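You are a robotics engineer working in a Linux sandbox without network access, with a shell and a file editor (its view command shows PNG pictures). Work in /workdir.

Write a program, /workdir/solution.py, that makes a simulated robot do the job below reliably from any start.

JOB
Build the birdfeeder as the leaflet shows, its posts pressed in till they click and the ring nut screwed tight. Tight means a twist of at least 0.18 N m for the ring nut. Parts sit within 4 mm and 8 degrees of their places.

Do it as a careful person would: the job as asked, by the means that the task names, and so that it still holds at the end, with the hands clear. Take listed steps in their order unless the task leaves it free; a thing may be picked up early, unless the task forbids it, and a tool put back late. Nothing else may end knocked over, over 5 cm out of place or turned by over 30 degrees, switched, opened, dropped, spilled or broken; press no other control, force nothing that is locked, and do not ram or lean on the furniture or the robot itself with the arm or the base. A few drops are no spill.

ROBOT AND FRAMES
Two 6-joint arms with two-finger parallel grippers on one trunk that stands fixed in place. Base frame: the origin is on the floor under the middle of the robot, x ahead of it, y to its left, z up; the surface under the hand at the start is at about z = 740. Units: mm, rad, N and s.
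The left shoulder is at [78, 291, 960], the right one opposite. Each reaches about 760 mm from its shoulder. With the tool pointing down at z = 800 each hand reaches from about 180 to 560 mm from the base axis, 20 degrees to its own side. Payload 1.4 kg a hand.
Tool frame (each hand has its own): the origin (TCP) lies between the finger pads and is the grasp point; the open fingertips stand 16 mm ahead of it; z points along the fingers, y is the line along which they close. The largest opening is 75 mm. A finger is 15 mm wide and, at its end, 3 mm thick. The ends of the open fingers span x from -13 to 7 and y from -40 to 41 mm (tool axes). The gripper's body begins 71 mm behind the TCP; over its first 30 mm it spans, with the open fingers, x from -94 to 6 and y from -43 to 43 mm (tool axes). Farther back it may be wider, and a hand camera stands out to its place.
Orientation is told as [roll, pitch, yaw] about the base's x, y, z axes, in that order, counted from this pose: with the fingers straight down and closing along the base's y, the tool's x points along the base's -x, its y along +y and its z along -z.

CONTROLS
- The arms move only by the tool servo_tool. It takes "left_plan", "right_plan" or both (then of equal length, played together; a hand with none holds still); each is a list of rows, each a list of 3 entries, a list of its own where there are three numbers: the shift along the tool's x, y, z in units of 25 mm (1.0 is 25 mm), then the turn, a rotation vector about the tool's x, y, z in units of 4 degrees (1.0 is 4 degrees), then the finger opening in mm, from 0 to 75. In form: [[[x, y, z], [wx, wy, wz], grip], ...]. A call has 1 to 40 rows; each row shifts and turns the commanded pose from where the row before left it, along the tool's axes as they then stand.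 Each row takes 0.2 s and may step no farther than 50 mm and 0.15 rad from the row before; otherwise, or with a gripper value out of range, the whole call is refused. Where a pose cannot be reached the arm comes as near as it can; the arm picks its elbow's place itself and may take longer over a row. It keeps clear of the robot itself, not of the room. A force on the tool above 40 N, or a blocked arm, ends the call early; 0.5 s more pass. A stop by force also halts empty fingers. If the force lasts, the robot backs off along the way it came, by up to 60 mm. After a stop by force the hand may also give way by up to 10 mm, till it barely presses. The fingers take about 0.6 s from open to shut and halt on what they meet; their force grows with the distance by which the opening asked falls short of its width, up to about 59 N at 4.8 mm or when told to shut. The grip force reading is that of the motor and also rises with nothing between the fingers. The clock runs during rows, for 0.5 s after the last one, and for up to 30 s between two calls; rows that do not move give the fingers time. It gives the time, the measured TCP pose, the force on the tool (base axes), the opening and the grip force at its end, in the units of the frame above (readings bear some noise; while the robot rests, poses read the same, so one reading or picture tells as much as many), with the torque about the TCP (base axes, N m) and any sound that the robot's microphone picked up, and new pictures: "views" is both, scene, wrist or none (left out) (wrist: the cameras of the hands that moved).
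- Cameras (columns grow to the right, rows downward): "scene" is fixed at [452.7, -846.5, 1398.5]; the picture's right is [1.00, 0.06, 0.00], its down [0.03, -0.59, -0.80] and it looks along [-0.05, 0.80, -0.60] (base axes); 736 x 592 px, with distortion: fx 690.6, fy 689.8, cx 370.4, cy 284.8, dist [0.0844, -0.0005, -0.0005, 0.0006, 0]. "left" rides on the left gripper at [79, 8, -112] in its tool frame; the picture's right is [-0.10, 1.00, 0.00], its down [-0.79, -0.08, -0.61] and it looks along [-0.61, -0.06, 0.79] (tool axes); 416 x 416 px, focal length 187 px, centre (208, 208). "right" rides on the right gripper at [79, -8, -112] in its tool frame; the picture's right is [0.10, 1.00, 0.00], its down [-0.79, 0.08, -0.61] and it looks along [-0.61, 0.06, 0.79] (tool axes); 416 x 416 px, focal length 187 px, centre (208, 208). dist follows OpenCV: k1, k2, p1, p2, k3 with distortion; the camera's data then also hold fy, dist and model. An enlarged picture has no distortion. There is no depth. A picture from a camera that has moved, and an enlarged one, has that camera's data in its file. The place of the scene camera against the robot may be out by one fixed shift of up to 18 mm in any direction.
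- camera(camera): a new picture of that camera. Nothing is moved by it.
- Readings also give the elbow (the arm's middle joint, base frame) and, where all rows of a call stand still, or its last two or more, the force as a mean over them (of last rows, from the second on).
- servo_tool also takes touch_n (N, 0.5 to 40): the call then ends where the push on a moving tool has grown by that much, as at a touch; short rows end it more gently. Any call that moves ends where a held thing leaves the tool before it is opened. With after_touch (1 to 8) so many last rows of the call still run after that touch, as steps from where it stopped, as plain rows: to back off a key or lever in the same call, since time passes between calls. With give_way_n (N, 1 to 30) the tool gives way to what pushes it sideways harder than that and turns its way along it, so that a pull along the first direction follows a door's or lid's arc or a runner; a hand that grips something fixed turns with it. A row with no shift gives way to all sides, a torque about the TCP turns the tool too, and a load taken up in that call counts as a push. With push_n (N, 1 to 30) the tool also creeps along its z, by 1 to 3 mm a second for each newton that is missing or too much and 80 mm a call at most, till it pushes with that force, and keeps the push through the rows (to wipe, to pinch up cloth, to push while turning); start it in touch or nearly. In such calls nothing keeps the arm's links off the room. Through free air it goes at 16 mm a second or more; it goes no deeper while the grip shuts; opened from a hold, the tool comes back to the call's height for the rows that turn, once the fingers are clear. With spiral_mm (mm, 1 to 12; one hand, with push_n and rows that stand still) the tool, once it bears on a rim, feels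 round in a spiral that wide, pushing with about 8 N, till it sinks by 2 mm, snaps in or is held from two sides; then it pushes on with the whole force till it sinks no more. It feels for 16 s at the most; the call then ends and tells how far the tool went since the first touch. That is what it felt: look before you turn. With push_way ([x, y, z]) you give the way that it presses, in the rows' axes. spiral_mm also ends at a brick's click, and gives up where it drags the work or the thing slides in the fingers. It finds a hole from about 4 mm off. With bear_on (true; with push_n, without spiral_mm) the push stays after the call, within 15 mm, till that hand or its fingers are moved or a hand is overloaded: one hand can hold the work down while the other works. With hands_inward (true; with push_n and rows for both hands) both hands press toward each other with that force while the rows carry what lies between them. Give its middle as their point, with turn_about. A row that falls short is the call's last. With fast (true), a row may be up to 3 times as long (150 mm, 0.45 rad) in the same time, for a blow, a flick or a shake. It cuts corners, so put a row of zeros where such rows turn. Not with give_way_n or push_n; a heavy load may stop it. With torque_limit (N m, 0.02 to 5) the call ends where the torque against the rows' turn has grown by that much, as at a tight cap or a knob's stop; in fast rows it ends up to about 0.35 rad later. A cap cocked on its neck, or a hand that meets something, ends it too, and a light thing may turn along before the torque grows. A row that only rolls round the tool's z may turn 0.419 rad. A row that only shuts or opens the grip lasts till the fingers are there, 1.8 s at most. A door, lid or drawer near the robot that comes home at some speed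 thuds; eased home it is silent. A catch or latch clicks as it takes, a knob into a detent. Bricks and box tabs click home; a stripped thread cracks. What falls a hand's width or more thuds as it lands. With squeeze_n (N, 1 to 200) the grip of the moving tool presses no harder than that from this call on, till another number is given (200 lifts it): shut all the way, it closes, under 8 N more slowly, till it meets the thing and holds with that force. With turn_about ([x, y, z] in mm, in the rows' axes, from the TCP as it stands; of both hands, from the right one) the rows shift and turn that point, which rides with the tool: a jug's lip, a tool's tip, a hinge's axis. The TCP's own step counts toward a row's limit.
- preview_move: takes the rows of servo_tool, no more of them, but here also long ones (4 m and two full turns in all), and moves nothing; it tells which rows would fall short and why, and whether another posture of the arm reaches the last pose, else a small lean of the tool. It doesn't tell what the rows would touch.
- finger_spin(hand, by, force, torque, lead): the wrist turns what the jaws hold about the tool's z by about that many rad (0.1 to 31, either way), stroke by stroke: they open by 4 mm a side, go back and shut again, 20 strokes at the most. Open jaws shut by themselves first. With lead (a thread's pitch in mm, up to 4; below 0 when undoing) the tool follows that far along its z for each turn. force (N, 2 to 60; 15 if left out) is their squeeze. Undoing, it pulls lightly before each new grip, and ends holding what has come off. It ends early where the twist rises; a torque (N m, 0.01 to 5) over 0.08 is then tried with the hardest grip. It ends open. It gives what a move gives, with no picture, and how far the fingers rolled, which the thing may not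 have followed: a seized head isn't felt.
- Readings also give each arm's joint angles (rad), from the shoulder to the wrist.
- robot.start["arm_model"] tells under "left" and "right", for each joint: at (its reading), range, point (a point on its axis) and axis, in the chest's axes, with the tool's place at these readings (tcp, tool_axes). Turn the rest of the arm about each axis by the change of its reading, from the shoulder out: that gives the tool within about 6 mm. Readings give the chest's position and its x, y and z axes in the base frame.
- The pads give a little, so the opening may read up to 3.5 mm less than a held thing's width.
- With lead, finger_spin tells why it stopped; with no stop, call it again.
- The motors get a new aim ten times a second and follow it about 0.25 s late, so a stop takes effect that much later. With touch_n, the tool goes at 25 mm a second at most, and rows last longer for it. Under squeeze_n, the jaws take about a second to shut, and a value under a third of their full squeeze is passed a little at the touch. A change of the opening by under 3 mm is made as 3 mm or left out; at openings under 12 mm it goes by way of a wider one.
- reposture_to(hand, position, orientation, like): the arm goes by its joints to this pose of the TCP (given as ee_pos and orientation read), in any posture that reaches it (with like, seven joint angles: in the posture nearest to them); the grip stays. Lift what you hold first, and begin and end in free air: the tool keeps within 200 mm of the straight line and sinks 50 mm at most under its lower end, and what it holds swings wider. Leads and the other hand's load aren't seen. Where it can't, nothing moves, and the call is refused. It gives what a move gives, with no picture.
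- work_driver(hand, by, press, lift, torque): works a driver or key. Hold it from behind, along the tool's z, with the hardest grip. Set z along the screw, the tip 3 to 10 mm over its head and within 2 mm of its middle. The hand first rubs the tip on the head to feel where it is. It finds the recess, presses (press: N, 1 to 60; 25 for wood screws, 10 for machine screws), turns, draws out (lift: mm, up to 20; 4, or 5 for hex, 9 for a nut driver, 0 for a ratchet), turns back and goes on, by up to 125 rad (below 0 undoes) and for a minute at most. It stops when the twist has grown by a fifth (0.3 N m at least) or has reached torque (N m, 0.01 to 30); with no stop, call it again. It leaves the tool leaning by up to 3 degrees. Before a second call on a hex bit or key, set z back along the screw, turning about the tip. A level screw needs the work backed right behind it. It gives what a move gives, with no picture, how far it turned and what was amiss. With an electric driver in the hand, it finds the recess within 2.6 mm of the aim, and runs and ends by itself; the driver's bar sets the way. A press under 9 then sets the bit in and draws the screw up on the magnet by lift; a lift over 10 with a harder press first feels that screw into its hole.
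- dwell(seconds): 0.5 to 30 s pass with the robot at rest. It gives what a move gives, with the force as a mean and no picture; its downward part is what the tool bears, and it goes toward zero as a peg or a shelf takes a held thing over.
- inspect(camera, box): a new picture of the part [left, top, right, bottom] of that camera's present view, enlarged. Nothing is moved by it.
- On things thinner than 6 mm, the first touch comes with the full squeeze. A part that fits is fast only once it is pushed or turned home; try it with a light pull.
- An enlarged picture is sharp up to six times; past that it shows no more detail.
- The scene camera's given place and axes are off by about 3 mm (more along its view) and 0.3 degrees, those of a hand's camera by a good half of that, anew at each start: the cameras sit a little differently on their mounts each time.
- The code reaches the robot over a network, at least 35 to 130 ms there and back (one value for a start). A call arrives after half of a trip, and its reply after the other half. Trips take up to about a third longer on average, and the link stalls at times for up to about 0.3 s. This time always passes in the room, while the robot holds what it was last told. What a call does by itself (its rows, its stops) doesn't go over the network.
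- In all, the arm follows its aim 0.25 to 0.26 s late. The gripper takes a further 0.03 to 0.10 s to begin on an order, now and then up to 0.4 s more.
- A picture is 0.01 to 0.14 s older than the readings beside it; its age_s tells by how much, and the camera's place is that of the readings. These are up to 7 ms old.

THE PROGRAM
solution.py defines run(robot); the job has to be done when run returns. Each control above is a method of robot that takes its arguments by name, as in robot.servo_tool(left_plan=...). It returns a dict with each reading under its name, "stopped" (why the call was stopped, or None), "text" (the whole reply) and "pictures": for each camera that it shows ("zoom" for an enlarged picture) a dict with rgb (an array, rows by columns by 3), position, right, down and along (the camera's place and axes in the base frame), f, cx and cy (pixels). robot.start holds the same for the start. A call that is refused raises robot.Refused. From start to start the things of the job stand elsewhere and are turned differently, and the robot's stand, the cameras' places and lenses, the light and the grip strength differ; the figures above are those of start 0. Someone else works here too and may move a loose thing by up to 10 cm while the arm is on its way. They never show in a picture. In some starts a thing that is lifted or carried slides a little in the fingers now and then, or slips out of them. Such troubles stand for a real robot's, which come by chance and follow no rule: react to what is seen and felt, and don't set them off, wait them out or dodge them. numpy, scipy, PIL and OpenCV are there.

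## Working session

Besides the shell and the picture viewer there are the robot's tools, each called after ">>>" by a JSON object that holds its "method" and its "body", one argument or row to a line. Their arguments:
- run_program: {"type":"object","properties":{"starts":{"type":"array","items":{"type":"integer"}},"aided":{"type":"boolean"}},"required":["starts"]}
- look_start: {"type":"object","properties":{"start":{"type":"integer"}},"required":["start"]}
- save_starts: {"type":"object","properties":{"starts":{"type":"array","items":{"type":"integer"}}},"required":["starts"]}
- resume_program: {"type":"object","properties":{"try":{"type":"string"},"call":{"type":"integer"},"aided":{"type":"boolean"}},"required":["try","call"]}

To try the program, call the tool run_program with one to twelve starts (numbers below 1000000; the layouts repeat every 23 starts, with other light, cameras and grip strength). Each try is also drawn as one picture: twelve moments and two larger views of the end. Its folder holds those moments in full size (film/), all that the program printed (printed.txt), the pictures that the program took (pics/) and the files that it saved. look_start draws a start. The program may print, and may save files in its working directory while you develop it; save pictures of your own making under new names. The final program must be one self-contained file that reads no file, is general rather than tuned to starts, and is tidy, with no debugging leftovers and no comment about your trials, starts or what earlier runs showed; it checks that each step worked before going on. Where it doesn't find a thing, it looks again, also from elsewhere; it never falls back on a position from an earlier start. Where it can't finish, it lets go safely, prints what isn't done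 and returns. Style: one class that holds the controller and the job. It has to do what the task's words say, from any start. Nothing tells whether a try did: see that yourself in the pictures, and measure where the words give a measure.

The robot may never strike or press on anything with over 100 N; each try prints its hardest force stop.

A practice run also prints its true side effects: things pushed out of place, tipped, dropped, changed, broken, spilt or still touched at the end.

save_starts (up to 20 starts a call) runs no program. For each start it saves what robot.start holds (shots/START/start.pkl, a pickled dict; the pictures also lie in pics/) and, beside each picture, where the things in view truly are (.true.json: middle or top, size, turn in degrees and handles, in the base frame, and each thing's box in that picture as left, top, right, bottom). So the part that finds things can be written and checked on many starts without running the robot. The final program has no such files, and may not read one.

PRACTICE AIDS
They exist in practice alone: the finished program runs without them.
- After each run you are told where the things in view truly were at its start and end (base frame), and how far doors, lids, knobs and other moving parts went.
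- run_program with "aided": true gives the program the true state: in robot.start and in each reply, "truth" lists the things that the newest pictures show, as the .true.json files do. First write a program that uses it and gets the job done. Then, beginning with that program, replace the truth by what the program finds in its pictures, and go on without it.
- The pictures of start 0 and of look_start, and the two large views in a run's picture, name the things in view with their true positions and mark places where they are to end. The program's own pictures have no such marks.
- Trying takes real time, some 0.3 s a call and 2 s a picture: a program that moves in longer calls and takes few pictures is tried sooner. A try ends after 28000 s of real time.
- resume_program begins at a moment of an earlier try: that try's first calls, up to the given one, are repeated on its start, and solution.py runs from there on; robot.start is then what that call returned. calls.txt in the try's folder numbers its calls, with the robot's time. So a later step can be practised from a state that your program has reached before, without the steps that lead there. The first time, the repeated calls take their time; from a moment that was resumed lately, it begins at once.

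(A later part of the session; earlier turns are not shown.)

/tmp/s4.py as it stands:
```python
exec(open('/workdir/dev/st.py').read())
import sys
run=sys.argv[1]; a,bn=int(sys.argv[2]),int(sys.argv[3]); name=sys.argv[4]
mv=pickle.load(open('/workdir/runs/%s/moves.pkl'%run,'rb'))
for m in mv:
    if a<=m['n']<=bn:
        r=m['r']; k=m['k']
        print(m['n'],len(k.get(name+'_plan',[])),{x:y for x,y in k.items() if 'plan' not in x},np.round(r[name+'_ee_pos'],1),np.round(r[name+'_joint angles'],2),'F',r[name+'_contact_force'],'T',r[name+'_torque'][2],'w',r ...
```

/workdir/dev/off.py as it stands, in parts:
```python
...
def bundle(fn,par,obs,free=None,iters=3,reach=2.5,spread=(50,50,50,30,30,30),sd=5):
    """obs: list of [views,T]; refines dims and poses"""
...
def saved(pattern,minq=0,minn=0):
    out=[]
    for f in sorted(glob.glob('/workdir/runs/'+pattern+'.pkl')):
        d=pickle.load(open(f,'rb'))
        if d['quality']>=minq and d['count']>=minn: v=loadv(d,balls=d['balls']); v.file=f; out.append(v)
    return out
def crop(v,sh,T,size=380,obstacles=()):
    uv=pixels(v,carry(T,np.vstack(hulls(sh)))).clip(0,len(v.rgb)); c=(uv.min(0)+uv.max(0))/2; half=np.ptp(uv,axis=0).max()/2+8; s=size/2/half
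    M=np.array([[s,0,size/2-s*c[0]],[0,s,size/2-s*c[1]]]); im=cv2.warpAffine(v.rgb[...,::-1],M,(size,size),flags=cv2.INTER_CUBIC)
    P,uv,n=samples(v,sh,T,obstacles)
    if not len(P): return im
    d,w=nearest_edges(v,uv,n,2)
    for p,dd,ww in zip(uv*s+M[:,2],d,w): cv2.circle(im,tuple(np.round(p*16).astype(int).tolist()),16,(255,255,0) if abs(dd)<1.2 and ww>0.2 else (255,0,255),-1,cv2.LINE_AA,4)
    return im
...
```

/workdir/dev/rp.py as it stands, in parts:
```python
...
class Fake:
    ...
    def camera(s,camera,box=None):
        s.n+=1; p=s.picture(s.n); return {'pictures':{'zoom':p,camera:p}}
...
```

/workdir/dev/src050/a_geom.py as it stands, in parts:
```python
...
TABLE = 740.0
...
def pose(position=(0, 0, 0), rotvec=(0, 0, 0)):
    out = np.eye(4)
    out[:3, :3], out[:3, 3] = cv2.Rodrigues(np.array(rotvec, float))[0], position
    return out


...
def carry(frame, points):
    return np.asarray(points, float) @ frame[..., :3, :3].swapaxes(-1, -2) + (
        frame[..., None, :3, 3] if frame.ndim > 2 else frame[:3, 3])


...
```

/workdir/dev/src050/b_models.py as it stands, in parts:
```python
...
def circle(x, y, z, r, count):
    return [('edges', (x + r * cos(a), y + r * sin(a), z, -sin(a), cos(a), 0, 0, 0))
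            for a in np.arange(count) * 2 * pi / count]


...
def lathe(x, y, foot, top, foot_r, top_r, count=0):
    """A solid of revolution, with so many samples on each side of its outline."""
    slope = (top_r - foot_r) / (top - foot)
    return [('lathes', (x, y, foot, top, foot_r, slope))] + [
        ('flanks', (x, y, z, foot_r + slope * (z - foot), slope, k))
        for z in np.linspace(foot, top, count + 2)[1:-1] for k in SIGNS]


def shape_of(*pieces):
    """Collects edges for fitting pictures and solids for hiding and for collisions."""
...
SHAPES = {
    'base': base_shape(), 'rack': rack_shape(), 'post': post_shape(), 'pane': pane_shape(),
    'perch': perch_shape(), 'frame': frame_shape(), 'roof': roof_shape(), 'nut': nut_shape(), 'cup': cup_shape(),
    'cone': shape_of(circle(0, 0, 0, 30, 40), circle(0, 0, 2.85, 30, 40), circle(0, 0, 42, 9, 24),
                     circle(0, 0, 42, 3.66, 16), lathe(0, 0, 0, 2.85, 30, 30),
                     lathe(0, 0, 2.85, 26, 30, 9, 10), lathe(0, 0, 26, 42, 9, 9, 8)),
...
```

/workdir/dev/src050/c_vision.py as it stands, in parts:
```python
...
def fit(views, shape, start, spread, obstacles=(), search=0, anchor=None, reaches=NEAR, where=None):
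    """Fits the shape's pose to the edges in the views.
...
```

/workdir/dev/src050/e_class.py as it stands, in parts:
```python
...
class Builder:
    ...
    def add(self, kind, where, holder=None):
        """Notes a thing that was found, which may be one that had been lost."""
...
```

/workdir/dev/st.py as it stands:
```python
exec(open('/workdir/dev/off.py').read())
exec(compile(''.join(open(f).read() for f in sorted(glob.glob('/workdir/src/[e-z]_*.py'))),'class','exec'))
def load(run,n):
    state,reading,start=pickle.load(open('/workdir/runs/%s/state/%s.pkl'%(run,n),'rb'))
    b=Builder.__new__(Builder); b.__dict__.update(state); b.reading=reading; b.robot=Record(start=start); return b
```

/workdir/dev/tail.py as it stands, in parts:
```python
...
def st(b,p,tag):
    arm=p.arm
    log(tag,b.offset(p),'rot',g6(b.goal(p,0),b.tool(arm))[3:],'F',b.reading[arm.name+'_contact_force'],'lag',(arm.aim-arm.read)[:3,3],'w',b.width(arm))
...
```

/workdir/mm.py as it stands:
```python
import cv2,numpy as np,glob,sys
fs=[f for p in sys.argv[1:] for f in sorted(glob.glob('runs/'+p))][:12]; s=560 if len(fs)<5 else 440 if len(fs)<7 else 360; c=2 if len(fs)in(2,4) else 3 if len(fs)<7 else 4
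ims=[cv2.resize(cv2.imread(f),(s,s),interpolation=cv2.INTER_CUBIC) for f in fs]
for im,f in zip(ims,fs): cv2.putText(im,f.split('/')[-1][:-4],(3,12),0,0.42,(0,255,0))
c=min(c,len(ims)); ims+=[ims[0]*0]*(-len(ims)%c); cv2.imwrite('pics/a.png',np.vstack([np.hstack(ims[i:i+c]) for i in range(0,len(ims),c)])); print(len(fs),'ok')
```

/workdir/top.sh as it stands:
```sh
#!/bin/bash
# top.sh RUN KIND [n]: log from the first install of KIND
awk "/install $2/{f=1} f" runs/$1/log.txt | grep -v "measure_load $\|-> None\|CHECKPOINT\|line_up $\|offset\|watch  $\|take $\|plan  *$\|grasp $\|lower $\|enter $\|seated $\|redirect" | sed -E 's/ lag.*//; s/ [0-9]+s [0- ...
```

View /workdir/runs/050_start32/film/11_1119s.png

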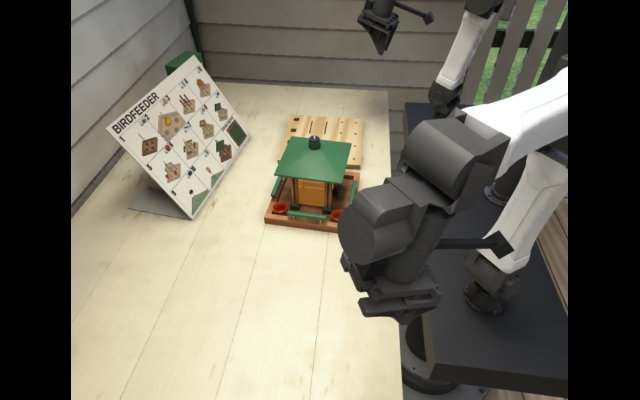

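```bash
cd /workdir && ./top.sh 050_start26 cup 110 150 | grep -v "plan cup$" | head -100
```

```text
[519] install cup
[519] search ['base', 'rack', 'cup'] 
[519] plan left v7.0 [295.5 193.7] 35/0/0 -> [-79. -79.] 72/0/0 rel 0.0 grip [0.5 0.3 35.]
[519] plan left v9.4 [295.5 193.7] -84/45/0 -> [79. -79.] -47/44/0 rel 0.0 grip [-0.0 3.8 32.2]
[522] fit measure cup q0.9 80 [1.9 0.4 3.0 0.2 -0.1 0.]
[525] fit measure cup q0.0 1 [11.3 -4.5 1.0 -0.0 0.0 0.]
[525] refind cup left
[525] scan left ['cup']
[526] search ['cup'] 
[527] scan left ['cup']
[529] identify cup OK s0.7/0.8 q0.6 60 [326. 277.6 742. 0.6 -0.8 -3.7]
[529] grasp RAISED the cup was not where it had been
[529] take RAISED the cup was not where it had been
[529] install RAISED the cup was not where it had been
[531] TROUBLE the cup was not where it had been []
[531] install cup
[531] search ['base', 'rack', 'cup'] 
[531] plan left v9.0 [325.9 277.5] -108/-11/0 -> [-79. -79.] 72/-11/0 rel 0.0 grip [-0.4 -2.2 35.9]
[531] plan left v9.9 [325.9 277.5] 56/45/0 -> [79. -79.] -47/43/0 rel 0.0 grip [-1.8 -3.2 32.3]
[533] fit measure cup q0.9 57 [1.7 -0.4 2.9 -0.8 0.6 -0.0]
[536] fit measure cup q0.9 81 [0.0 0.9 2.5 -0.0 0.0 -0.0]
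[539] held 36.6 [1.8 0. -0.1 0. 0. 0.]
[543] fit fit_feeder base q0.9 305 [-0.5 -1.8 1.4 -0.4 0.3 -0.1]
[545] fit fit_feeder base q0.8 629 [-1.7 1.6 -1.2 0.3 -0.1 0.1]
[545] eye [-42.7 -309.4 218.8] 118/37/0
[546] fit fit_feeder base q0.8 66 [-0.0 0.1 0.5 0.0 -0.0 0.0]
[547] fit fit_feeder base q0.7 104 [-0.0 -0.0 -0.0 0.0 -0.0 0.0]
[547] seen None [-1.1 -4.9 33.8] rot [0.6 0.4 -0.2] F [-1.8, 0.6, 1.0]
[548] step<line_up [2.0 -1.1 21.3] rot [0.5 0.2 0.0] F [6.1, -0.9, -1.1]
[549] fit fit_feeder base q0.8 68 [0.7 -0.2 0.6 -0.0 -0.0 -0.0]
[550] fit fit_feeder base q0.9 89 [-0.0 0.0 -0.1 0.0 -0.0 0.]
[550] seen None [1.7 -1.6 20.6] rot [0.4 0.4 -0.0] F [6.1, -0.9, -1.1]
[551] step<enter [0.6 1.6 18.4] rot [-0.1 -0.2 0.2] F [1.1, -0.2, 0.5]
[552] fit fit_feeder base q0.8 70 [-0.6 0.0 -0.4 -0.0 -0.0 -0.0]
[553] fit fit_feeder base q0.9 85 [-0.0 -0.1 0.0 0.0 0. 0.0]
[553] seen None [-0.9 1.0 19.3] rot [-0.1 -0.2 0.1] F [1.1, -0.2, 0.5]
[554] step<enter [-0.0 1.2 20.9] rot [-0.1 -0.6 0.2] F [-0.2, -0.4, 2.2]
[555] fit fit_feeder base q0.7 67 [0.2 0.2 -0.7 0.0 0.0 0.0]
[556] fit fit_feeder base q0.9 87 [-0.1 -0.1 0.0 0. 0.0 -0.0]
[556] seen None [-1. 1.1 22.0] rot [-0.2 -0.6 0.1] F [-0.2, -0.4, 2.2]
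[557] step<enter [1.1 1.4 17.7] rot [-0.0 -0.1 0.1] F [-5.0, 2.4, 0.3]
[558] fit fit_feeder base q0.8 69 [0.1 0.6 -0.1 0. 0. 0.0]
[559] fit fit_feeder base q0.9 85 [-0. 0.0 -0.0 0. -0. -0.]
[559] seen None [0.4 1.3 17.8] rot [-0.3 0.1 0.0] F [-5.0, 2.4, 0.3]
[560] step<enter [1.3 2.2 18.8] rot [-0.1 0.1 -0.1] F [-3.3, 0.6, 0.9]
[561] fit fit_feeder base q0.8 70 [-0.0 -0.4 -0.1 0.0 -0.0 0.0]
[562] fit fit_feeder base q0.9 88 [-0.0 -0.1 0.0 -0.0 -0.0 0.0]
[562] seen None [0.4 1.3 18.9] rot [-0.3 0.0 -0.3] F [-3.3, 0.6, 0.9]
[563] step<enter [1.0 0.7 17.7] rot [0.0 -0.1 -0.4] F [-5.9, 1.2, 1.3]
[564] fit fit_feeder base q0.8 70 [0.3 0.4 0.0 0.0 -0.0 0.0]
[565] fit fit_feeder base q0.9 83 [-0.0 -0.0 0.0 -0. 0. 0.]
[565] seen None [0.3 0.4 17.9] rot [0.0 0.0 -0.4] F [-5.9, 1.2, 1.3]
[566] glide<enter [0.8 1.3 0.8] rot [0.1 0.0 -0.4] F [-4.1, 1.6, 0.9]
[567] glide<lower [0.8 1.7 -0.3] rot [0. 0.1 -0.5] F [-6.8, 1.8, 3.9]
[567] let_go base
[571] fit seated cup q0.9 55 [0.2 -0.6 4.2 0.3 -0.2 -0.]
[571] -> True
[571] install cup
[571] search ['base', 'rack', 'cup'] 
[571] plan right v5.0 [606.8 -73.4] 43/35/0 -> [79. -79.] -32/34/0 rel 0.0 grip [-3.4 -3.5 36.1]
[574] fit measure cup q0.8 78 [-0.2 -1.2 2.3 0.3 0.1 0.0]
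[577] fit measure cup q0.8 70 [0.9 -2.3 1.8 0.2 -0.0 0.0]
[579] fit measure cup q0.7 64 [0.1 0.5 1.7 -0.0 0.0 0.]
[583] held 36.2 [0.3 -0. -0.4 0. 0. 0.]
[587] fit fit_feeder base q0.9 423 [-1.3 0.9 0.1 0.2 -0.4 0.1]
[589] fit fit_feeder base q0.8 420 [0.4 -1.7 -0.1 -0.1 -0.0 -0.2]
[589] eye [108.8 325.6 162.3] -74/49/0
[590] fit fit_feeder base q0.9 197 [0.0 0.1 0.1 0.0 -0.0 -0.0]
[591] fit fit_feeder base q0.9 160 [0.0 0.5 0.2 -0.0 0.0 0.1]
[591] seen None [-3.6 2.6 38.0] rot [-2.7 1.1 4.5] F [-1.4, -3.8, 0.0]
[592] step<line_up [0.7 1.5 21.2] rot [-0.5 0.0 0.2] F [3.1, 5.6, -0.5]
[593] fit fit_feeder base q0.8 101 [0.0 0.7 0.6 0.0 -0.0 0.0]
[594] fit fit_feeder base q0.9 119 [-0. 0.3 0.0 -0.0 0.0 0.0]
[594] seen None [1.6 2.1 19.9] rot [1.5 3.2 0.5] F [3.1, 5.6, -0.5]
[595] step<enter [1.4 -3.0 19.2] rot [0.9 0.4 -0.2] F [1.8, 2.8, 0.9]
[596] fit fit_feeder base q0.9 106 [0.1 -0.6 -0.4 -0.0 -0. -0.0]
[597] fit fit_feeder base q0.9 108 [0.0 0.1 0.0 0.0 -0.0 0.0]
[597] seen None [1.4 -3.0 18.8] rot [0.5 0.0 4.8] F [1.8, 2.8, 0.9]
[598] step<enter [-0.3 -0.9 20.0] rot [0.1 -0.0 1.] F [-1.0, 1.3, 1.0]
[599] fit fit_feeder base q0.9 112 [0.9 -1.5 -0.5 -0.0 0.0 -0.1]
[600] fit fit_feeder base q0.9 113 [0.1 0.1 0.0 0. -0. 0.0]
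[600] seen None [1.2 -2.2 19.7] rot [0.2 0.3 1.2] F [-1.0, 1.3, 1.0]
[601] reply {'stopped': 'stopped in row 4 (right hand): the held thing left the tool; the commanded pose is now the measured one'} []
[601] enter RAISED the right hand met something
[601] install RAISED the right hand met something
[603] TROUBLE the right hand met something []
[605] install cup
[605] search ['base', 'rack', 'cup'] 
[607] scan left ['cup']
[609] scan left ['cup']
[612] scan right ['cup']
[615] scan left ['cup']
[617] scan left ['cup']
[620] scan right ['cup']
[622] scan right ['cup']
[625] scan left ['cup']
[628] scan right ['cup']
[631] scan left ['cup']
[634] scan right ['cup']
[637] scan left ['cup']
```

```bash
cd /workdir && python3 /tmp/s4.py 050_start26 580 602 right | cut -c1-170; python3 dev/replay.py 050 26:cup:591:4 2>&1 | tail -8 | cut -c1-200
```

```text
580 1 {} [603.  -79.4 781.4] [ 0.33  1.08  0.    1.06  0.43  1.29 -0.3 ] F [-0.6, 0.6, 1.6] T -0.01 w 50.8
581 1 {} [603.1 -79.1 778.1] [ 0.33  1.09  0.    1.05  0.43  1.29 -0.3 ] F [-5.3, -2.1, 0.8] T -0.08 w 50.8
582 1 {'squeeze_n': 12} [603.6 -78.5 778.6] [ 0.33  1.09  0.    1.05  0.43  1.29 -0.3 ] F [-5.5, -1.2, 1.1] T 0.0 w 36.2
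583 2 {} [603.7 -78.5 778.7] [ 0.33  1.09  0.    1.05  0.43  1.29 -0.3 ] F [-4.9, -2.0, -0.4] T -0.02 w 36.2
584 4 {} [603.4 -79.1 793.4] [ 0.33  1.06  0.    1.03  0.47  1.29 -0.3 ] F [6.7, 2.5, -2.3] T -0.02 w 36.2
585 2 {} [603.7 -78.7 826.3] [ 0.33  1.03  0.    0.97  0.57  1.29 -0.3 ] F [0.4, 0.0, -1.6] T -0.01 w 36.2
586 24 {} [364.1  86.1 824.5] [1.01 0.97 0.   1.03 1.14 2.14 1.63] F [-2.6, -5.7, 0.5] T 0.01 w 36.2
588 0 {} [363.9  86.4 824.7] [1.01 0.97 0.   1.03 1.14 2.14 1.63] F [-1.4, -3.8, 0.0] T 0.01 w 36.2
592 1 {} [359.2  86.4 808. ] [1.02 0.97 0.   1.1  1.08 2.14 1.73] F [3.1, 5.6, -0.5] T 0.04 w 36.2
595 1 {} [357.6  91.6 806.7] [1.04 0.99 0.   1.07 1.1  2.18 1.78] F [1.8, 2.8, 0.9] T 0.01 w 36.2
598 4 {} [359.8  89.4 807.3] [1.04 1.04 0.   0.98 1.2  2.18 1.85] F [-1.0, 1.3, 1.0] T 0.04 w 36.2
601 4 {} [360.   88.5 805. ] [1.04 1.05 0.   0.97 1.22 2.19 1.88] F [-0.1, -0.1, -0.1] T -0.02 w 19.2
start26 cup 589 new [-3.6 2.6 38.0] old [-3.6 2.7 38.1] G [-1.6 -0.3 0.1 0.3 -0.5 -4.0] q 0.96/197 0.52/34|0.90/160 0.77/54 chi 19>19 #0 
start26 cup 592 new [1.6 2.1 19.9] old [1.6 2.1 19.9] G [-2.7 -0.3 1.2 0.3 3.2 -4.1] q 0.87/100 0.00/0|0.92/119 0.77/54 chi 9>7 #2 
start26 cup 595 new [1.4 -3.0 18.8] old [1.4 -3.0 18.8] G [-2.3 -0.7 1.3 -2.7 2.7 -8.2] q 0.91/106 0.00/0|0.91/108 0.69/48 chi 9>6 #2 
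start26 cup 598 new [1.2 -2.3 19.7] old [1.2 -2.2 19.8] G [-2.2 -0.7 1.8 -2.7 3.3 -8.3] q 0.90/113 0.00/0|0.93/113 0.68/48 chi 7>7 #0 
```

View /workdir/pics/a.png

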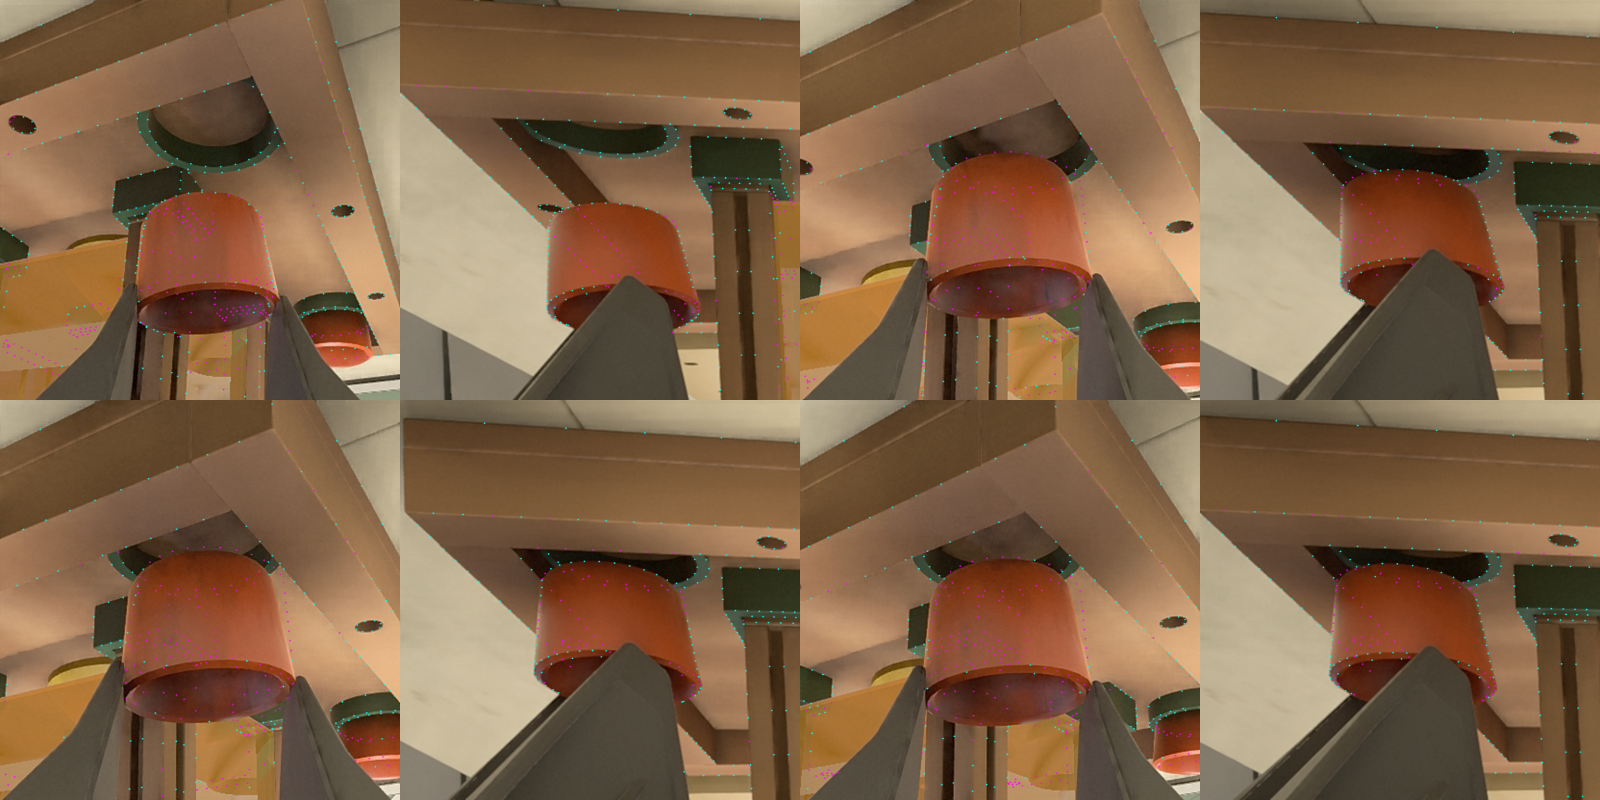

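```bash
cd /workdir && python3 - <<'E'
import json,glob
seen=set()
for f in sorted(glob.glob('shots/*/pics/*.true.json')):
    for t in json.load(open(f))['things']:
        k=t['name']
        if k not in seen: seen.add(k); print({a:b for a,b in t.items() if a!='box'})
E
grep -h "fit measure cup" runs/050_*/log.txt | sed 's/.*q//; s/[][]/ /g' | awk '$1>0.7{n++; s+=$5; ss+=$5*$5; q+=$1} END{print n, s/n, sqrt(ss/n-(s/n)^2), q/n}'
for k in perch frame roof cone washer; do echo -n "$k "; grep -h "fit measure $k" runs/050_*/log.txt | sed 's/.*q//; s/[][]/ /g' | awk '$1>0.7{n++; s+=$5; ss+=$5*$5; q+=$1} END{print n, s/n, sqrt(ss/n-(s/n)^2), q/n}'; done
grep -h "fit seated cup" runs/050_*/log.txt | cut -d']' -f2 | head -40
```

```text
{'name': 'birdfeeder base', 'centre': [435.0, 100.0, 851.0], 'size': [230.0, 230.0, 222.0], 'yaw': -90.0, 'tilt': 0, 'foot_top_z': [740.0, 962.0]}
{'name': 'seed cone', 'centre': [310.0, 356.0, 761.0], 'size': [60.0, 57.0, 42.0], 'yaw': 91.0, 'tilt': 0, 'foot_top_z': [740.0, 782.0]}
{'name': 'amber pane', 'centre': [468.0, -137.0, 798.0], 'size': [79.0, 3.0, 108.0], 'yaw': -91.0, 'tilt': 0, 'foot_top_z': [744.0, 852.0]}
{'name': 'bird perch', 'centre': [251.0, -178.0, 761.0], 'size': [104.0, 12.0, 43.0], 'yaw': -146.0, 'tilt': 0, 'foot_top_z': [740.0, 783.0]}
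{'name': 'jelly cup', 'centre': [609.0, 178.0, 753.0], 'size': [40.0, 38.0, 26.0], 'yaw': 144.0, 'tilt': 0, 'foot_top_z': [740.0, 766.0]}
{'name': 'top frame', 'centre': [291.0, 491.0, 746.0], 'size': [118.0, 118.0, 12.0], 'yaw': -169.0, 'tilt': 0, 'foot_top_z': [740.0, 752.0]}
{'name': 'birdfeeder roof', 'centre': [606.0, 424.0, 773.0], 'size': [170.0, 170.0, 66.0], 'yaw': -77.0, 'tilt': 0, 'foot_top_z': [740.0, 806.0]}
{'name': 'roof washer', 'centre': [252.0, 98.0, 742.0], 'size': [26.0, 25.0, 5.0], 'yaw': 177.0, 'tilt': 0, 'foot_top_z': [740.0, 745.0]}
{'name': 'corner post', 'centre': [526.0, -95.0, 812.0], 'size': [18.0, 18.0, 136.0], 'yaw': -91.0, 'tilt': 0, 'foot_top_z': [744.0, 880.0]}
55 1.54182 1.23258 0.845273
perch 99 -0.369293 1.59506 0.908889
frame 21 -0.217619 0.626752 0.979524
roof 21 -0.138095 0.736101 0.902381
cone 29 -0.522759 0.624974 0.986552
washer 23 -0.491739 0.510419 0.941304
   fit seated cup q0.83 59 [-1.34 -0.06  2.56  0.27 -0.75 -0.  
   fit seated cup q0.92 48 [ 0.65  0.14  0.84 -0.6  -0.5   0.  
   fit seated cup q0.88 46 [-0.52 -0.87  1.19 -0.42 -0.41  0.  
   fit seated cup q0.93 55 [-0.71 -1.37  2.13  0.14 -0.39  0.  
   fit seated cup q0.99 73 [ 0.02 -1.98  3.79  0.19 -0.12 -0.  
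   fit seated cup q0.88 49 [ 1.02  0.15  4.42 -0.33  0.32 -0.  
   fit seated cup q0.92 55 [ 0.29 -0.66  4.2   0.3  -0.23 -0.  
   fit seated cup q0.90 52 [-0.83  0.11  1.69  0.33 -0.28  0.  
   fit seated cup q0.93 52 [-1.04 -1.38  3.91  0.4  -0.19 -0.  
   fit seated cup q0.98 55 [ 0.39  2.42  2.74 -0.05 -0.   -0.  
   fit seated cup q0.91 51 [-0.5   0.82  1.54 -0.32 -0.19  0.  
   fit seated cup q0.48 27 [-1.32 -0.92  2.55 -0.5   0.24  0.  
   fit seated cup q0.44 32 [ 1.39 -0.49  1.53 -0.04  0.38 -0.  
   fit seated cup q0.49 35 [ 1.19 -0.15  1.14 -0.28 -0.26 -0.  
   fit seated cup q0.96 54 [-0.94  2.91  3.63 -0.43 -0.1  -0.  
   fit seated cup q0.94 61 [ 0.72  2.21  1.97 -0.21 -0.17  0.  
   fit seated cup q0.93 66 [ 0.48 -0.89  1.7   0.28 -0.23 -0.  
   fit seated cup q0.93 54 [ 0.37  1.17  1.9  -0.44 -0.41 -0.  
   fit seated cup q0.84 49 [-1.23 -0.51  1.32  0.29 -0.34 -0.  
   fit seated cup q0.98 42 [ 0.36 -1.21  1.78  0.55 -0.36  0.  
   fit seated cup q0.90 46 [-1.06 -0.29  0.76 -0.5  -0.23 -0.  
   fit seated cup q0.86 61 [-0.02  1.18  1.99 -0.25 -0.32  0.  
   fit seated cup q0.88 63 [ 0.76 -0.76  2.77  0.25 -0.37 -0.  
   fit seated cup q0.71 41 [ 0.17  0.49  1.24  0.28 -0.51 -0.  
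   fit seated cup q0.79 45 [ 0.25  1.18  1.5  -0.15 -0.31  0.  
```

```bash
cd /workdir && cat > /tmp/r4.py <<'E'
exec(open('/workdir/dev/st.py').read())
V=saved('050_*/v/*_measure_cup_0',0.7)[::2]+saved('050_*/v/*_seated_cup_0',0.8)[::2]
print(len(V))
ims=[]
for v in V[::5][:8]:
    ims.append(crop(v,shape_of(lathe(0,0,0,26,20,20)),v.pose,400))
cv2.imwrite('/workdir/pics/a.png',np.vstack([np.hstack(ims[:4]),np.hstack(ims[4:8])]))
E
python3 /tmp/r4.py
```

```text
38
```

View /workdir/pics/a.png

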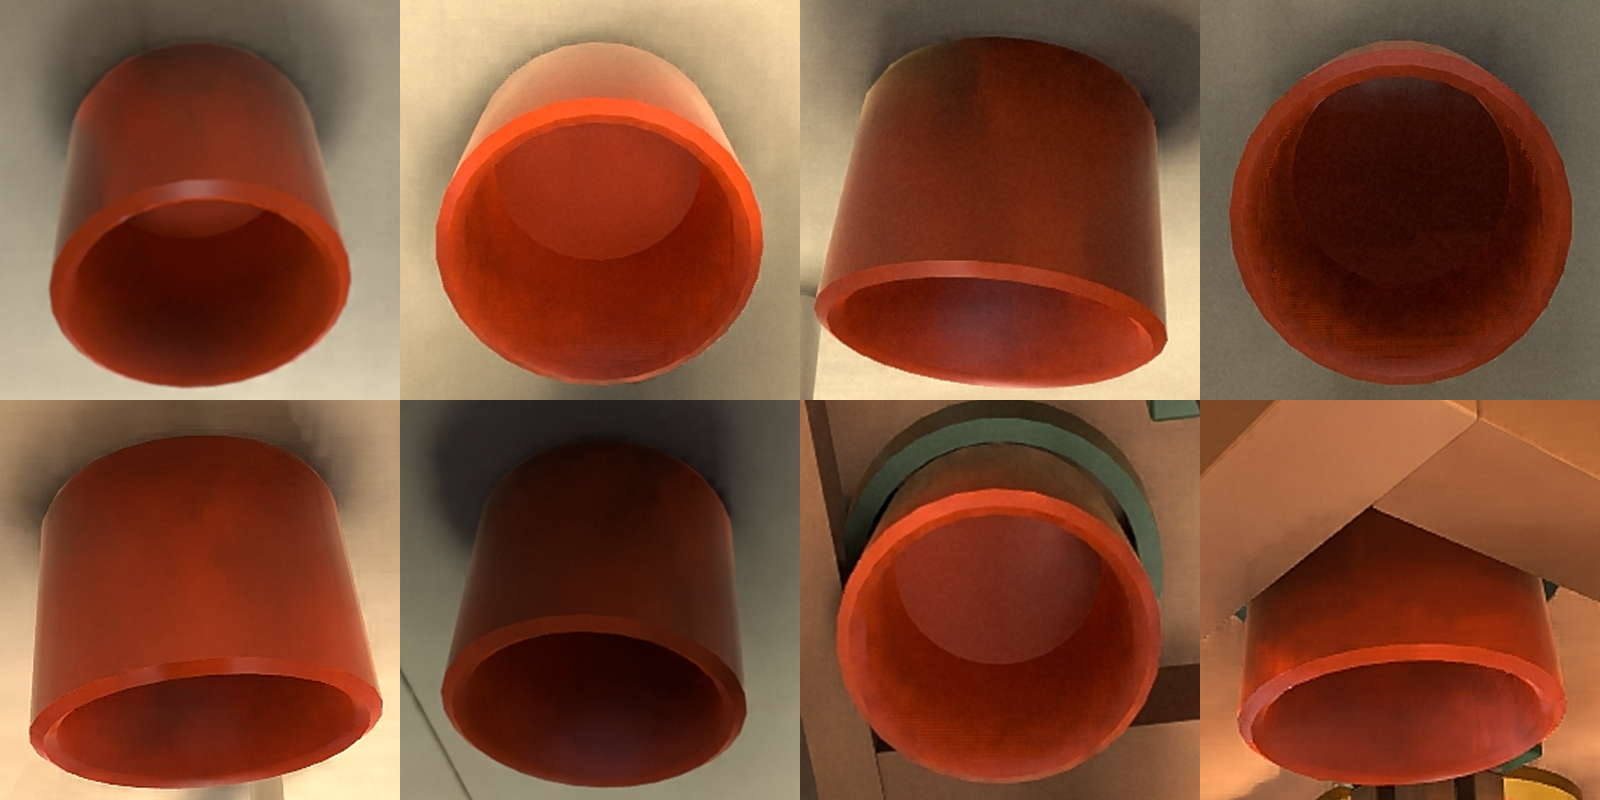

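```bash
cd /workdir && cat > /tmp/r5.py <<'E'
exec(open('/workdir/dev/st.py').read())
A=saved('0[45][09]_*/v/*_measure_cup_0',0.7)[::2]
def cup(foot,rim,top,ridge,crest):
    return shape_of(circle(0,0,top,rim,40),circle(0,0,crest,ridge,16),circle(0,0,0,foot,30),lathe(0,0,0,top,foot,rim,10),lathe(0,0,top,crest,rim,ridge))
par=dict(foot=16.9,rim=20,top=25.8,ridge=18.2,crest=27)
o=[]
for v in A:
    T=v.pose.copy(); T[:3,:3]=np.eye(3); eye=v.camera[:3,3]; m=carry(T,(0,0,15)); ray=(m-eye); T[:3,3]+=ray*(TABLE-T[2,3])/ray[2]
    r=fit([v],cup(**par),T,(3,3,0.4,0.4,0.4,0.01),search=3); o.append([[v],r.pose])
print(len(o))
for _ in range(2):
    for x in o: x[1][2,3]=TABLE
    par=bundle(cup,par,o,spread=(3,3,0.3,0.4,0.4,0.01),reach=3)
for name,sh in (('old',SHAPES['cup']),('new',cup(**par))):
    R=[fit(x[0],sh,x[1],(8,8,3,2,2,6),search=3) for x in o]
    print(name,'q',np.mean([r.quality for r in R]).round(2),'z',np.mean([r.pose[2,3]-TABLE for r in R]).round(2),np.std([r.pose[2,3] for r in R]).round(2))
cv2.imwrite('/workdir/pics/a.png',np.vstack([np.hstack([crop(x[0][0],cup(**par),x[1],400) for x in o[k:k+4]]) for k in (0,8)]))
E
python3 /tmp/r5.py
```

```text
56
rms 0.34 in 0.79 foot=16.82(0.01) rim=19.97(0.00) top=25.61(0.01) ridge=18.46(0.01) crest=26.73(0.01)
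rms 0.34 in 0.77 foot=16.82(0.01) rim=19.97(0.00) top=25.56(0.01) ridge=18.46(0.01) crest=26.67(0.01)
old q 0.79 z 1.28 1.23
new q 0.84 z 0.05 0.7
```

View /workdir/pics/a.png

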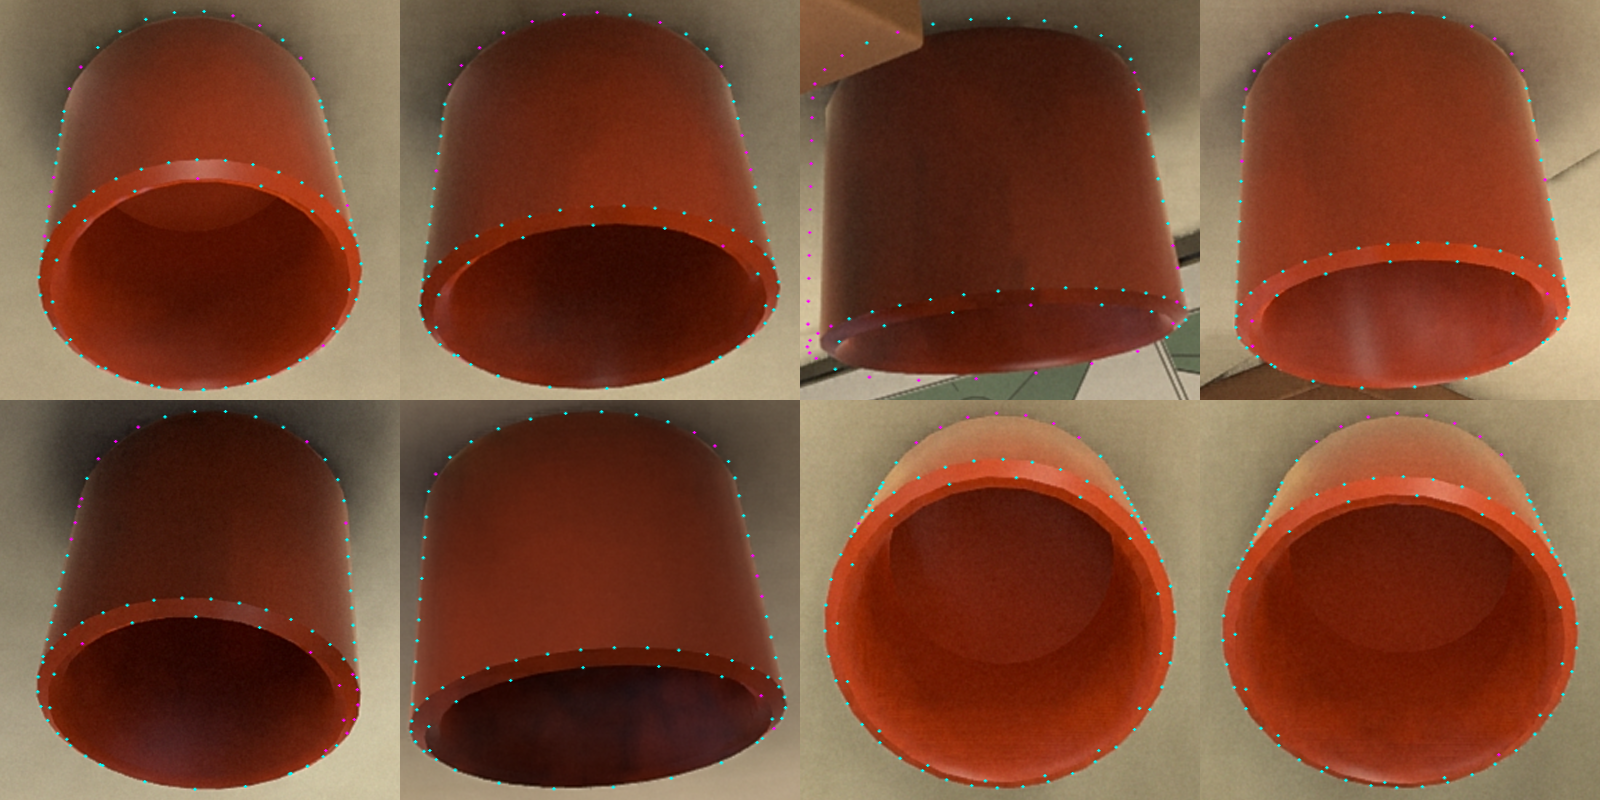

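```bash
cd /workdir && cat > /tmp/r5.py <<'E'
exec(open('/workdir/dev/st.py').read())
A=saved('0[45][09]_*/v/*_measure_cup_0',0.7)[::2]
def cup(foot,heel,rim,top,ridge,crest):
    return shape_of(circle(0,0,top,rim,40),circle(0,0,crest,ridge,16),circle(0,0,heel,foot,30),lathe(0,0,heel,top,foot,rim,10),lathe(0,0,top,crest,rim,ridge),lathe(0,0,0,heel,foot-1.5,foot))
par=dict(foot=17,heel=1,rim=20,top=25.4,ridge=18.4,crest=26.5)
o=[]
for v in A:
    T=v.pose.copy(); T[:3,:3]=np.eye(3); eye=v.camera[:3,3]; m=carry(T,(0,0,15)); ray=(m-eye); T[:3,3]+=ray*(TABLE-T[2,3])/ray[2]
    r=fit([v],cup(**par),T,(3,3,1,0.7,0.7,0.01),search=3)
    if r.quality>0.65: o.append([[v],r.pose])
print(len(o))
for _ in range(2):
    dz=np.mean([x[1][2,3] for x in o])-TABLE+0.35; print('dz',dz)
    for x in o: x[1][2,3]-=dz
    par=bundle(cup,par,o,spread=(3,3,0.2,0.6,0.6,0.01),reach=3)
for name,sh in (('old',SHAPES['cup']),('new',cup(**par)),('round',cup(17,1,20,25,18.5,26.1))):
    R=[fit(x[0],sh,x[1],(8,8,3,2,2,6),search=3) for x in o]
    print(name,'q',np.mean([r.quality for r in R]).round(2),'z',np.mean([r.pose[2,3]-TABLE for r in R]).round(2),np.std([r.pose[2,3] for r in R]).round(2))
E
python3 /tmp/r5.py
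```

```text
54
dz 0.5207919643197328
rms 0.31 in 0.85 foot=16.90(0.01) heel=1.06(0.04) rim=19.99(0.01) top=25.94(0.03) ridge=18.48(0.01) crest=27.05(0.03)
dz 3.4068278046084366e-05
rms 0.31 in 0.86 foot=16.91(0.01) heel=1.26(0.04) rim=19.99(0.01) top=25.94(0.03) ridge=18.48(0.01) crest=27.05(0.03)
old q 0.81 z 1.47 1.21
new q 0.87 z -0.37 0.74
round q 0.84 z 0.54 0.82
```

```bash
cd /workdir && ./top.sh 050_start29 cup 400 150 | grep -v "plan cup$\|fit fit_feeder" | awk '/install perch/{exit} 1' | tail -42 | head -36; ls runs/050_start29/v | grep seated_cup.*jpg; python3 mm.py '050_start29/v/*seated_cup*jpg'
```

```text
[667] scan right ['cup']
[670] scan left ['cup']
[673] scan right ['cup']
[675] scan right ['cup']
[677] scan right ['cup']
[679] scan right ['cup']
[680] -> False
[680] install cup
[680] search ['base', 'rack', 'cup'] 
[680] no plan
[680] no plan
[680] plan left v18.6 [556.9 167.6] -44/12/0 -> [-52.7 176.6] -14/12/0 rel 0.0 grip [-0.5 0.5 33.1]
[680] no plan
[683] fit measure cup q0.9 81 [-2.0 1.7 2.4 0.1 0.2 -0.0]
[686] fit measure cup q0.8 79 [0.1 0.8 2.2 0.0 0.0 0.0]
[690] held 37.2 [0.9 -0. -2.0 0. 0. 0.]
[692] set_down 
[694] glide<reach [0.2 -0.1 15.8] rot [-0.2 -0.2 -0.2] F [-1.2, 1.1, 1.7]
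[695] step<set_down [0.9 0.0 5.5] rot [0.1 0.1 -0.0] F [-2.1, 3.1, 0.8]
[696] step<set_down [-0.1 0.1 1.0] rot [0.2 0.2 -0.0] F [-1.9, 4.0, 2.3]
[696] let_go 
[699] install cup
[699] search ['base', 'rack', 'cup'] 
[699] plan right v6.4 [310.1 -65.0] 90/-11/0 -> [-79. -79.] -88/-11/1 rel 0.0 grip [1.3 1.9 35.9]
[702] fit measure cup q0.9 56 [1.3 1.3 3.3 0.3 0.7 0.0]
[705] fit measure cup q0.9 64 [0.2 -0.4 2.4 0.2 0.4 0.0]
[708] held 38.1 [0.7 -0. -0.0 0. 0. -0.]
[714] eye [-66.6 282.8 298.2] -76/38/0
[716] seen None [0.1 0.5 64.8] rot [-0.3 -0.8 0.2] F [-3.2, -0.8, 0.1]
[717] glide<step [-0.7 -1.7 33.8] rot [-0.4 -0.1 -0.2] F [2.6, 1.2, 0.1]
[718] step<line_up [-0.7 -0.7 23.9] rot [-0.5 0.1 -0.1] F [0.0, 1.4, 0.3]
[719] seen None [0.6 0.1 23.5] rot [-0.4 -0.0 -0.0] F [0.0, 1.4, 0.3]
[720] step<enter [-0.0 -2.3 19.5] rot [0.1 0.0 -0.2] F [-7.9, -1.8, 2.1]
[721] seen None [2.2 -2.1 19.9] rot [0.3 -0.0 -0.1] F [-7.9, -1.8, 2.1]
[722] step<enter [-1.3 -0.2 19.0] rot [0.2 0.1 -0.3] F [0.8, 0.6, -0.2]
[723] seen None [-0.4 0.2 18.6] rot [0.3 0.0 -0.3] F [0.8, 0.6, -0.2]
0520_seated_cup_0.jpg
0524_seated_cup_0.jpg
0528_seated_cup_0.jpg
0729_seated_cup_0.jpg
4 ok
```

View /workdir/pics/a.png

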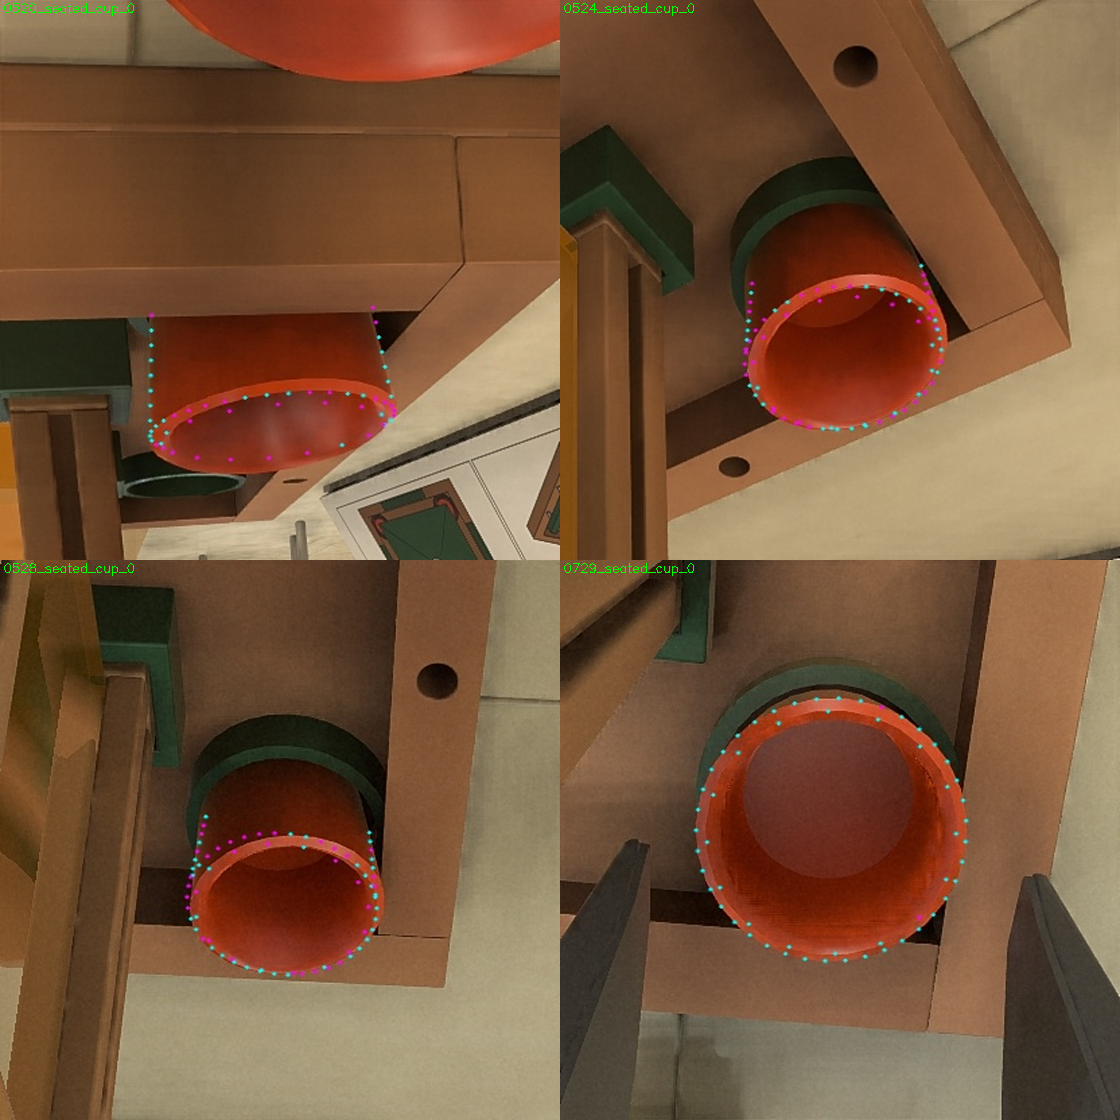

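```bash
cd /workdir && ./top.sh 050_start29 cup 400 150 | grep -v "plan cup$" | head -48
```

```text
[488] install cup
[488] search ['base', 'rack', 'cup'] 
[488] plan right v6.4 [243.4 65.6] -29/-11/0 -> [-79. -79.] -88/-12/1 rel 0.0 grip [1.9 -1.3 35.9]
[488] plan left v5.9 [243.4 65.6] -104/54/0 -> [79. -79.] -73/53/0 rel 0.0 grip [1.4 5.7 34.0]
[491] fit measure cup q0.6 53 [3.6 2.1 0.1 -0.2 -0.2 0.0]
[494] fit measure cup q0.8 60 [0.2 1.6 0.3 0.8 -0.3 0.]
[496] fit measure cup q0.7 55 [0.6 0.4 0.4 0.0 -0. 0.]
[499] held 36.0 [-0.7 0. -0.4 0. 0. 0.]
[503] fit fit_feeder base q0.9 407 [-1.5 -0.3 0.9 -0.4 0.0 -0.3]
[505] fit fit_feeder base q0.8 530 [0.8 0.5 -0.4 0.0 -0.0 0.4]
[505] eye [-70.0 -284.5 292.8] 75/37/0
[506] fit fit_feeder base q0.9 259 [0.1 0. 0.1 -0.0 0. 0.0]
[507] fit fit_feeder base q0.6 120 [0.0 -0.1 0.0 0.0 -0.0 0.0]
[507] seen None [-3.5 1.7 65.0] rot [2.3 0.7 1.3] F [-2.2, 0.8, 0.9]
[508] glide<step [0.2 -2.7 31.7] rot [0.4 0.1 0.5] F [0.1, 0.5, 1.7]
[509] step<line_up [-0.0 -3.0 23.8] rot [0.3 0.0 0.5] F [-0.7, 0.3, 2.1]
[510] fit fit_feeder base q0.9 131 [1.2 1.6 -0.2 0.0 -0.0 0.0]
[510] seen None [-0.9 -0.4 24.5] rot [0.4 0. 0.5] F [-0.7, 0.3, 2.1]
[511] step<enter [-1.0 -1.4 17.4] rot [-0.4 0.0 0.1] F [-5.7, -0.3, 1.3]
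[512] fit fit_feeder base q0.9 102 [0.3 0.1 0.0 0.0 -0.0 0.0]
[512] seen None [-0.7 0.3 17.6] rot [-0.4 -0.0 0.1] F [-5.7, -0.3, 1.3]
[513] step<enter [-1.0 -1.2 17.8] rot [-0.2 -0.0 -0.2] F [-0.4, 0.2, 2.0]
[514] fit fit_feeder base q0.9 103 [-0.1 0.3 -0.1 0.0 -0.0 0.0]
[514] seen None [-0.3 0.1 18.5] rot [-0.1 -0.0 -0.2] F [-0.4, 0.2, 2.0]
[515] glide<enter [-1.7 -1.2 2.1] rot [-0.4 0.0 -0.4] F [-5.3, 0.5, 5.2]
[516] glide<lower [-2.4 -0.2 -0.2] rot [-0.8 0.2 -0.6] F [-6.2, 3.3, 6.6]
[516] let_go base
[520] fit seated cup q0.4 27 [-1.3 -0.9 2.5 -0.5 0.2 0.]
[523] fit fit_feeder base q0.8 573 [-0.4 -3.5 -0.0 -0.1 -0.1 -0.]
[524] fit seated cup q0.4 32 [1.3 -0.4 1.5 -0.0 0.3 -0.]
[527] fit fit_feeder base q0.8 602 [0.5 1.6 0.0 0.2 -0.0 0.0]
[528] fit seated cup q0.4 35 [1.1 -0.1 1.1 -0.2 -0.2 -0.]
[528] -> False
[528] strayed cup
[528] search ['cup'] 
[530] scan left ['cup']
[532] scan left ['cup']
[535] scan right ['cup']
[538] scan left ['cup']
[541] scan right ['cup']
[544] scan left ['cup']
[547] scan right ['cup']
[550] scan left ['cup']
[552] scan left ['cup']
[554] scan left ['cup']
[557] scan right ['cup']
[560] scan left ['cup']
[563] scan right ['cup']
```

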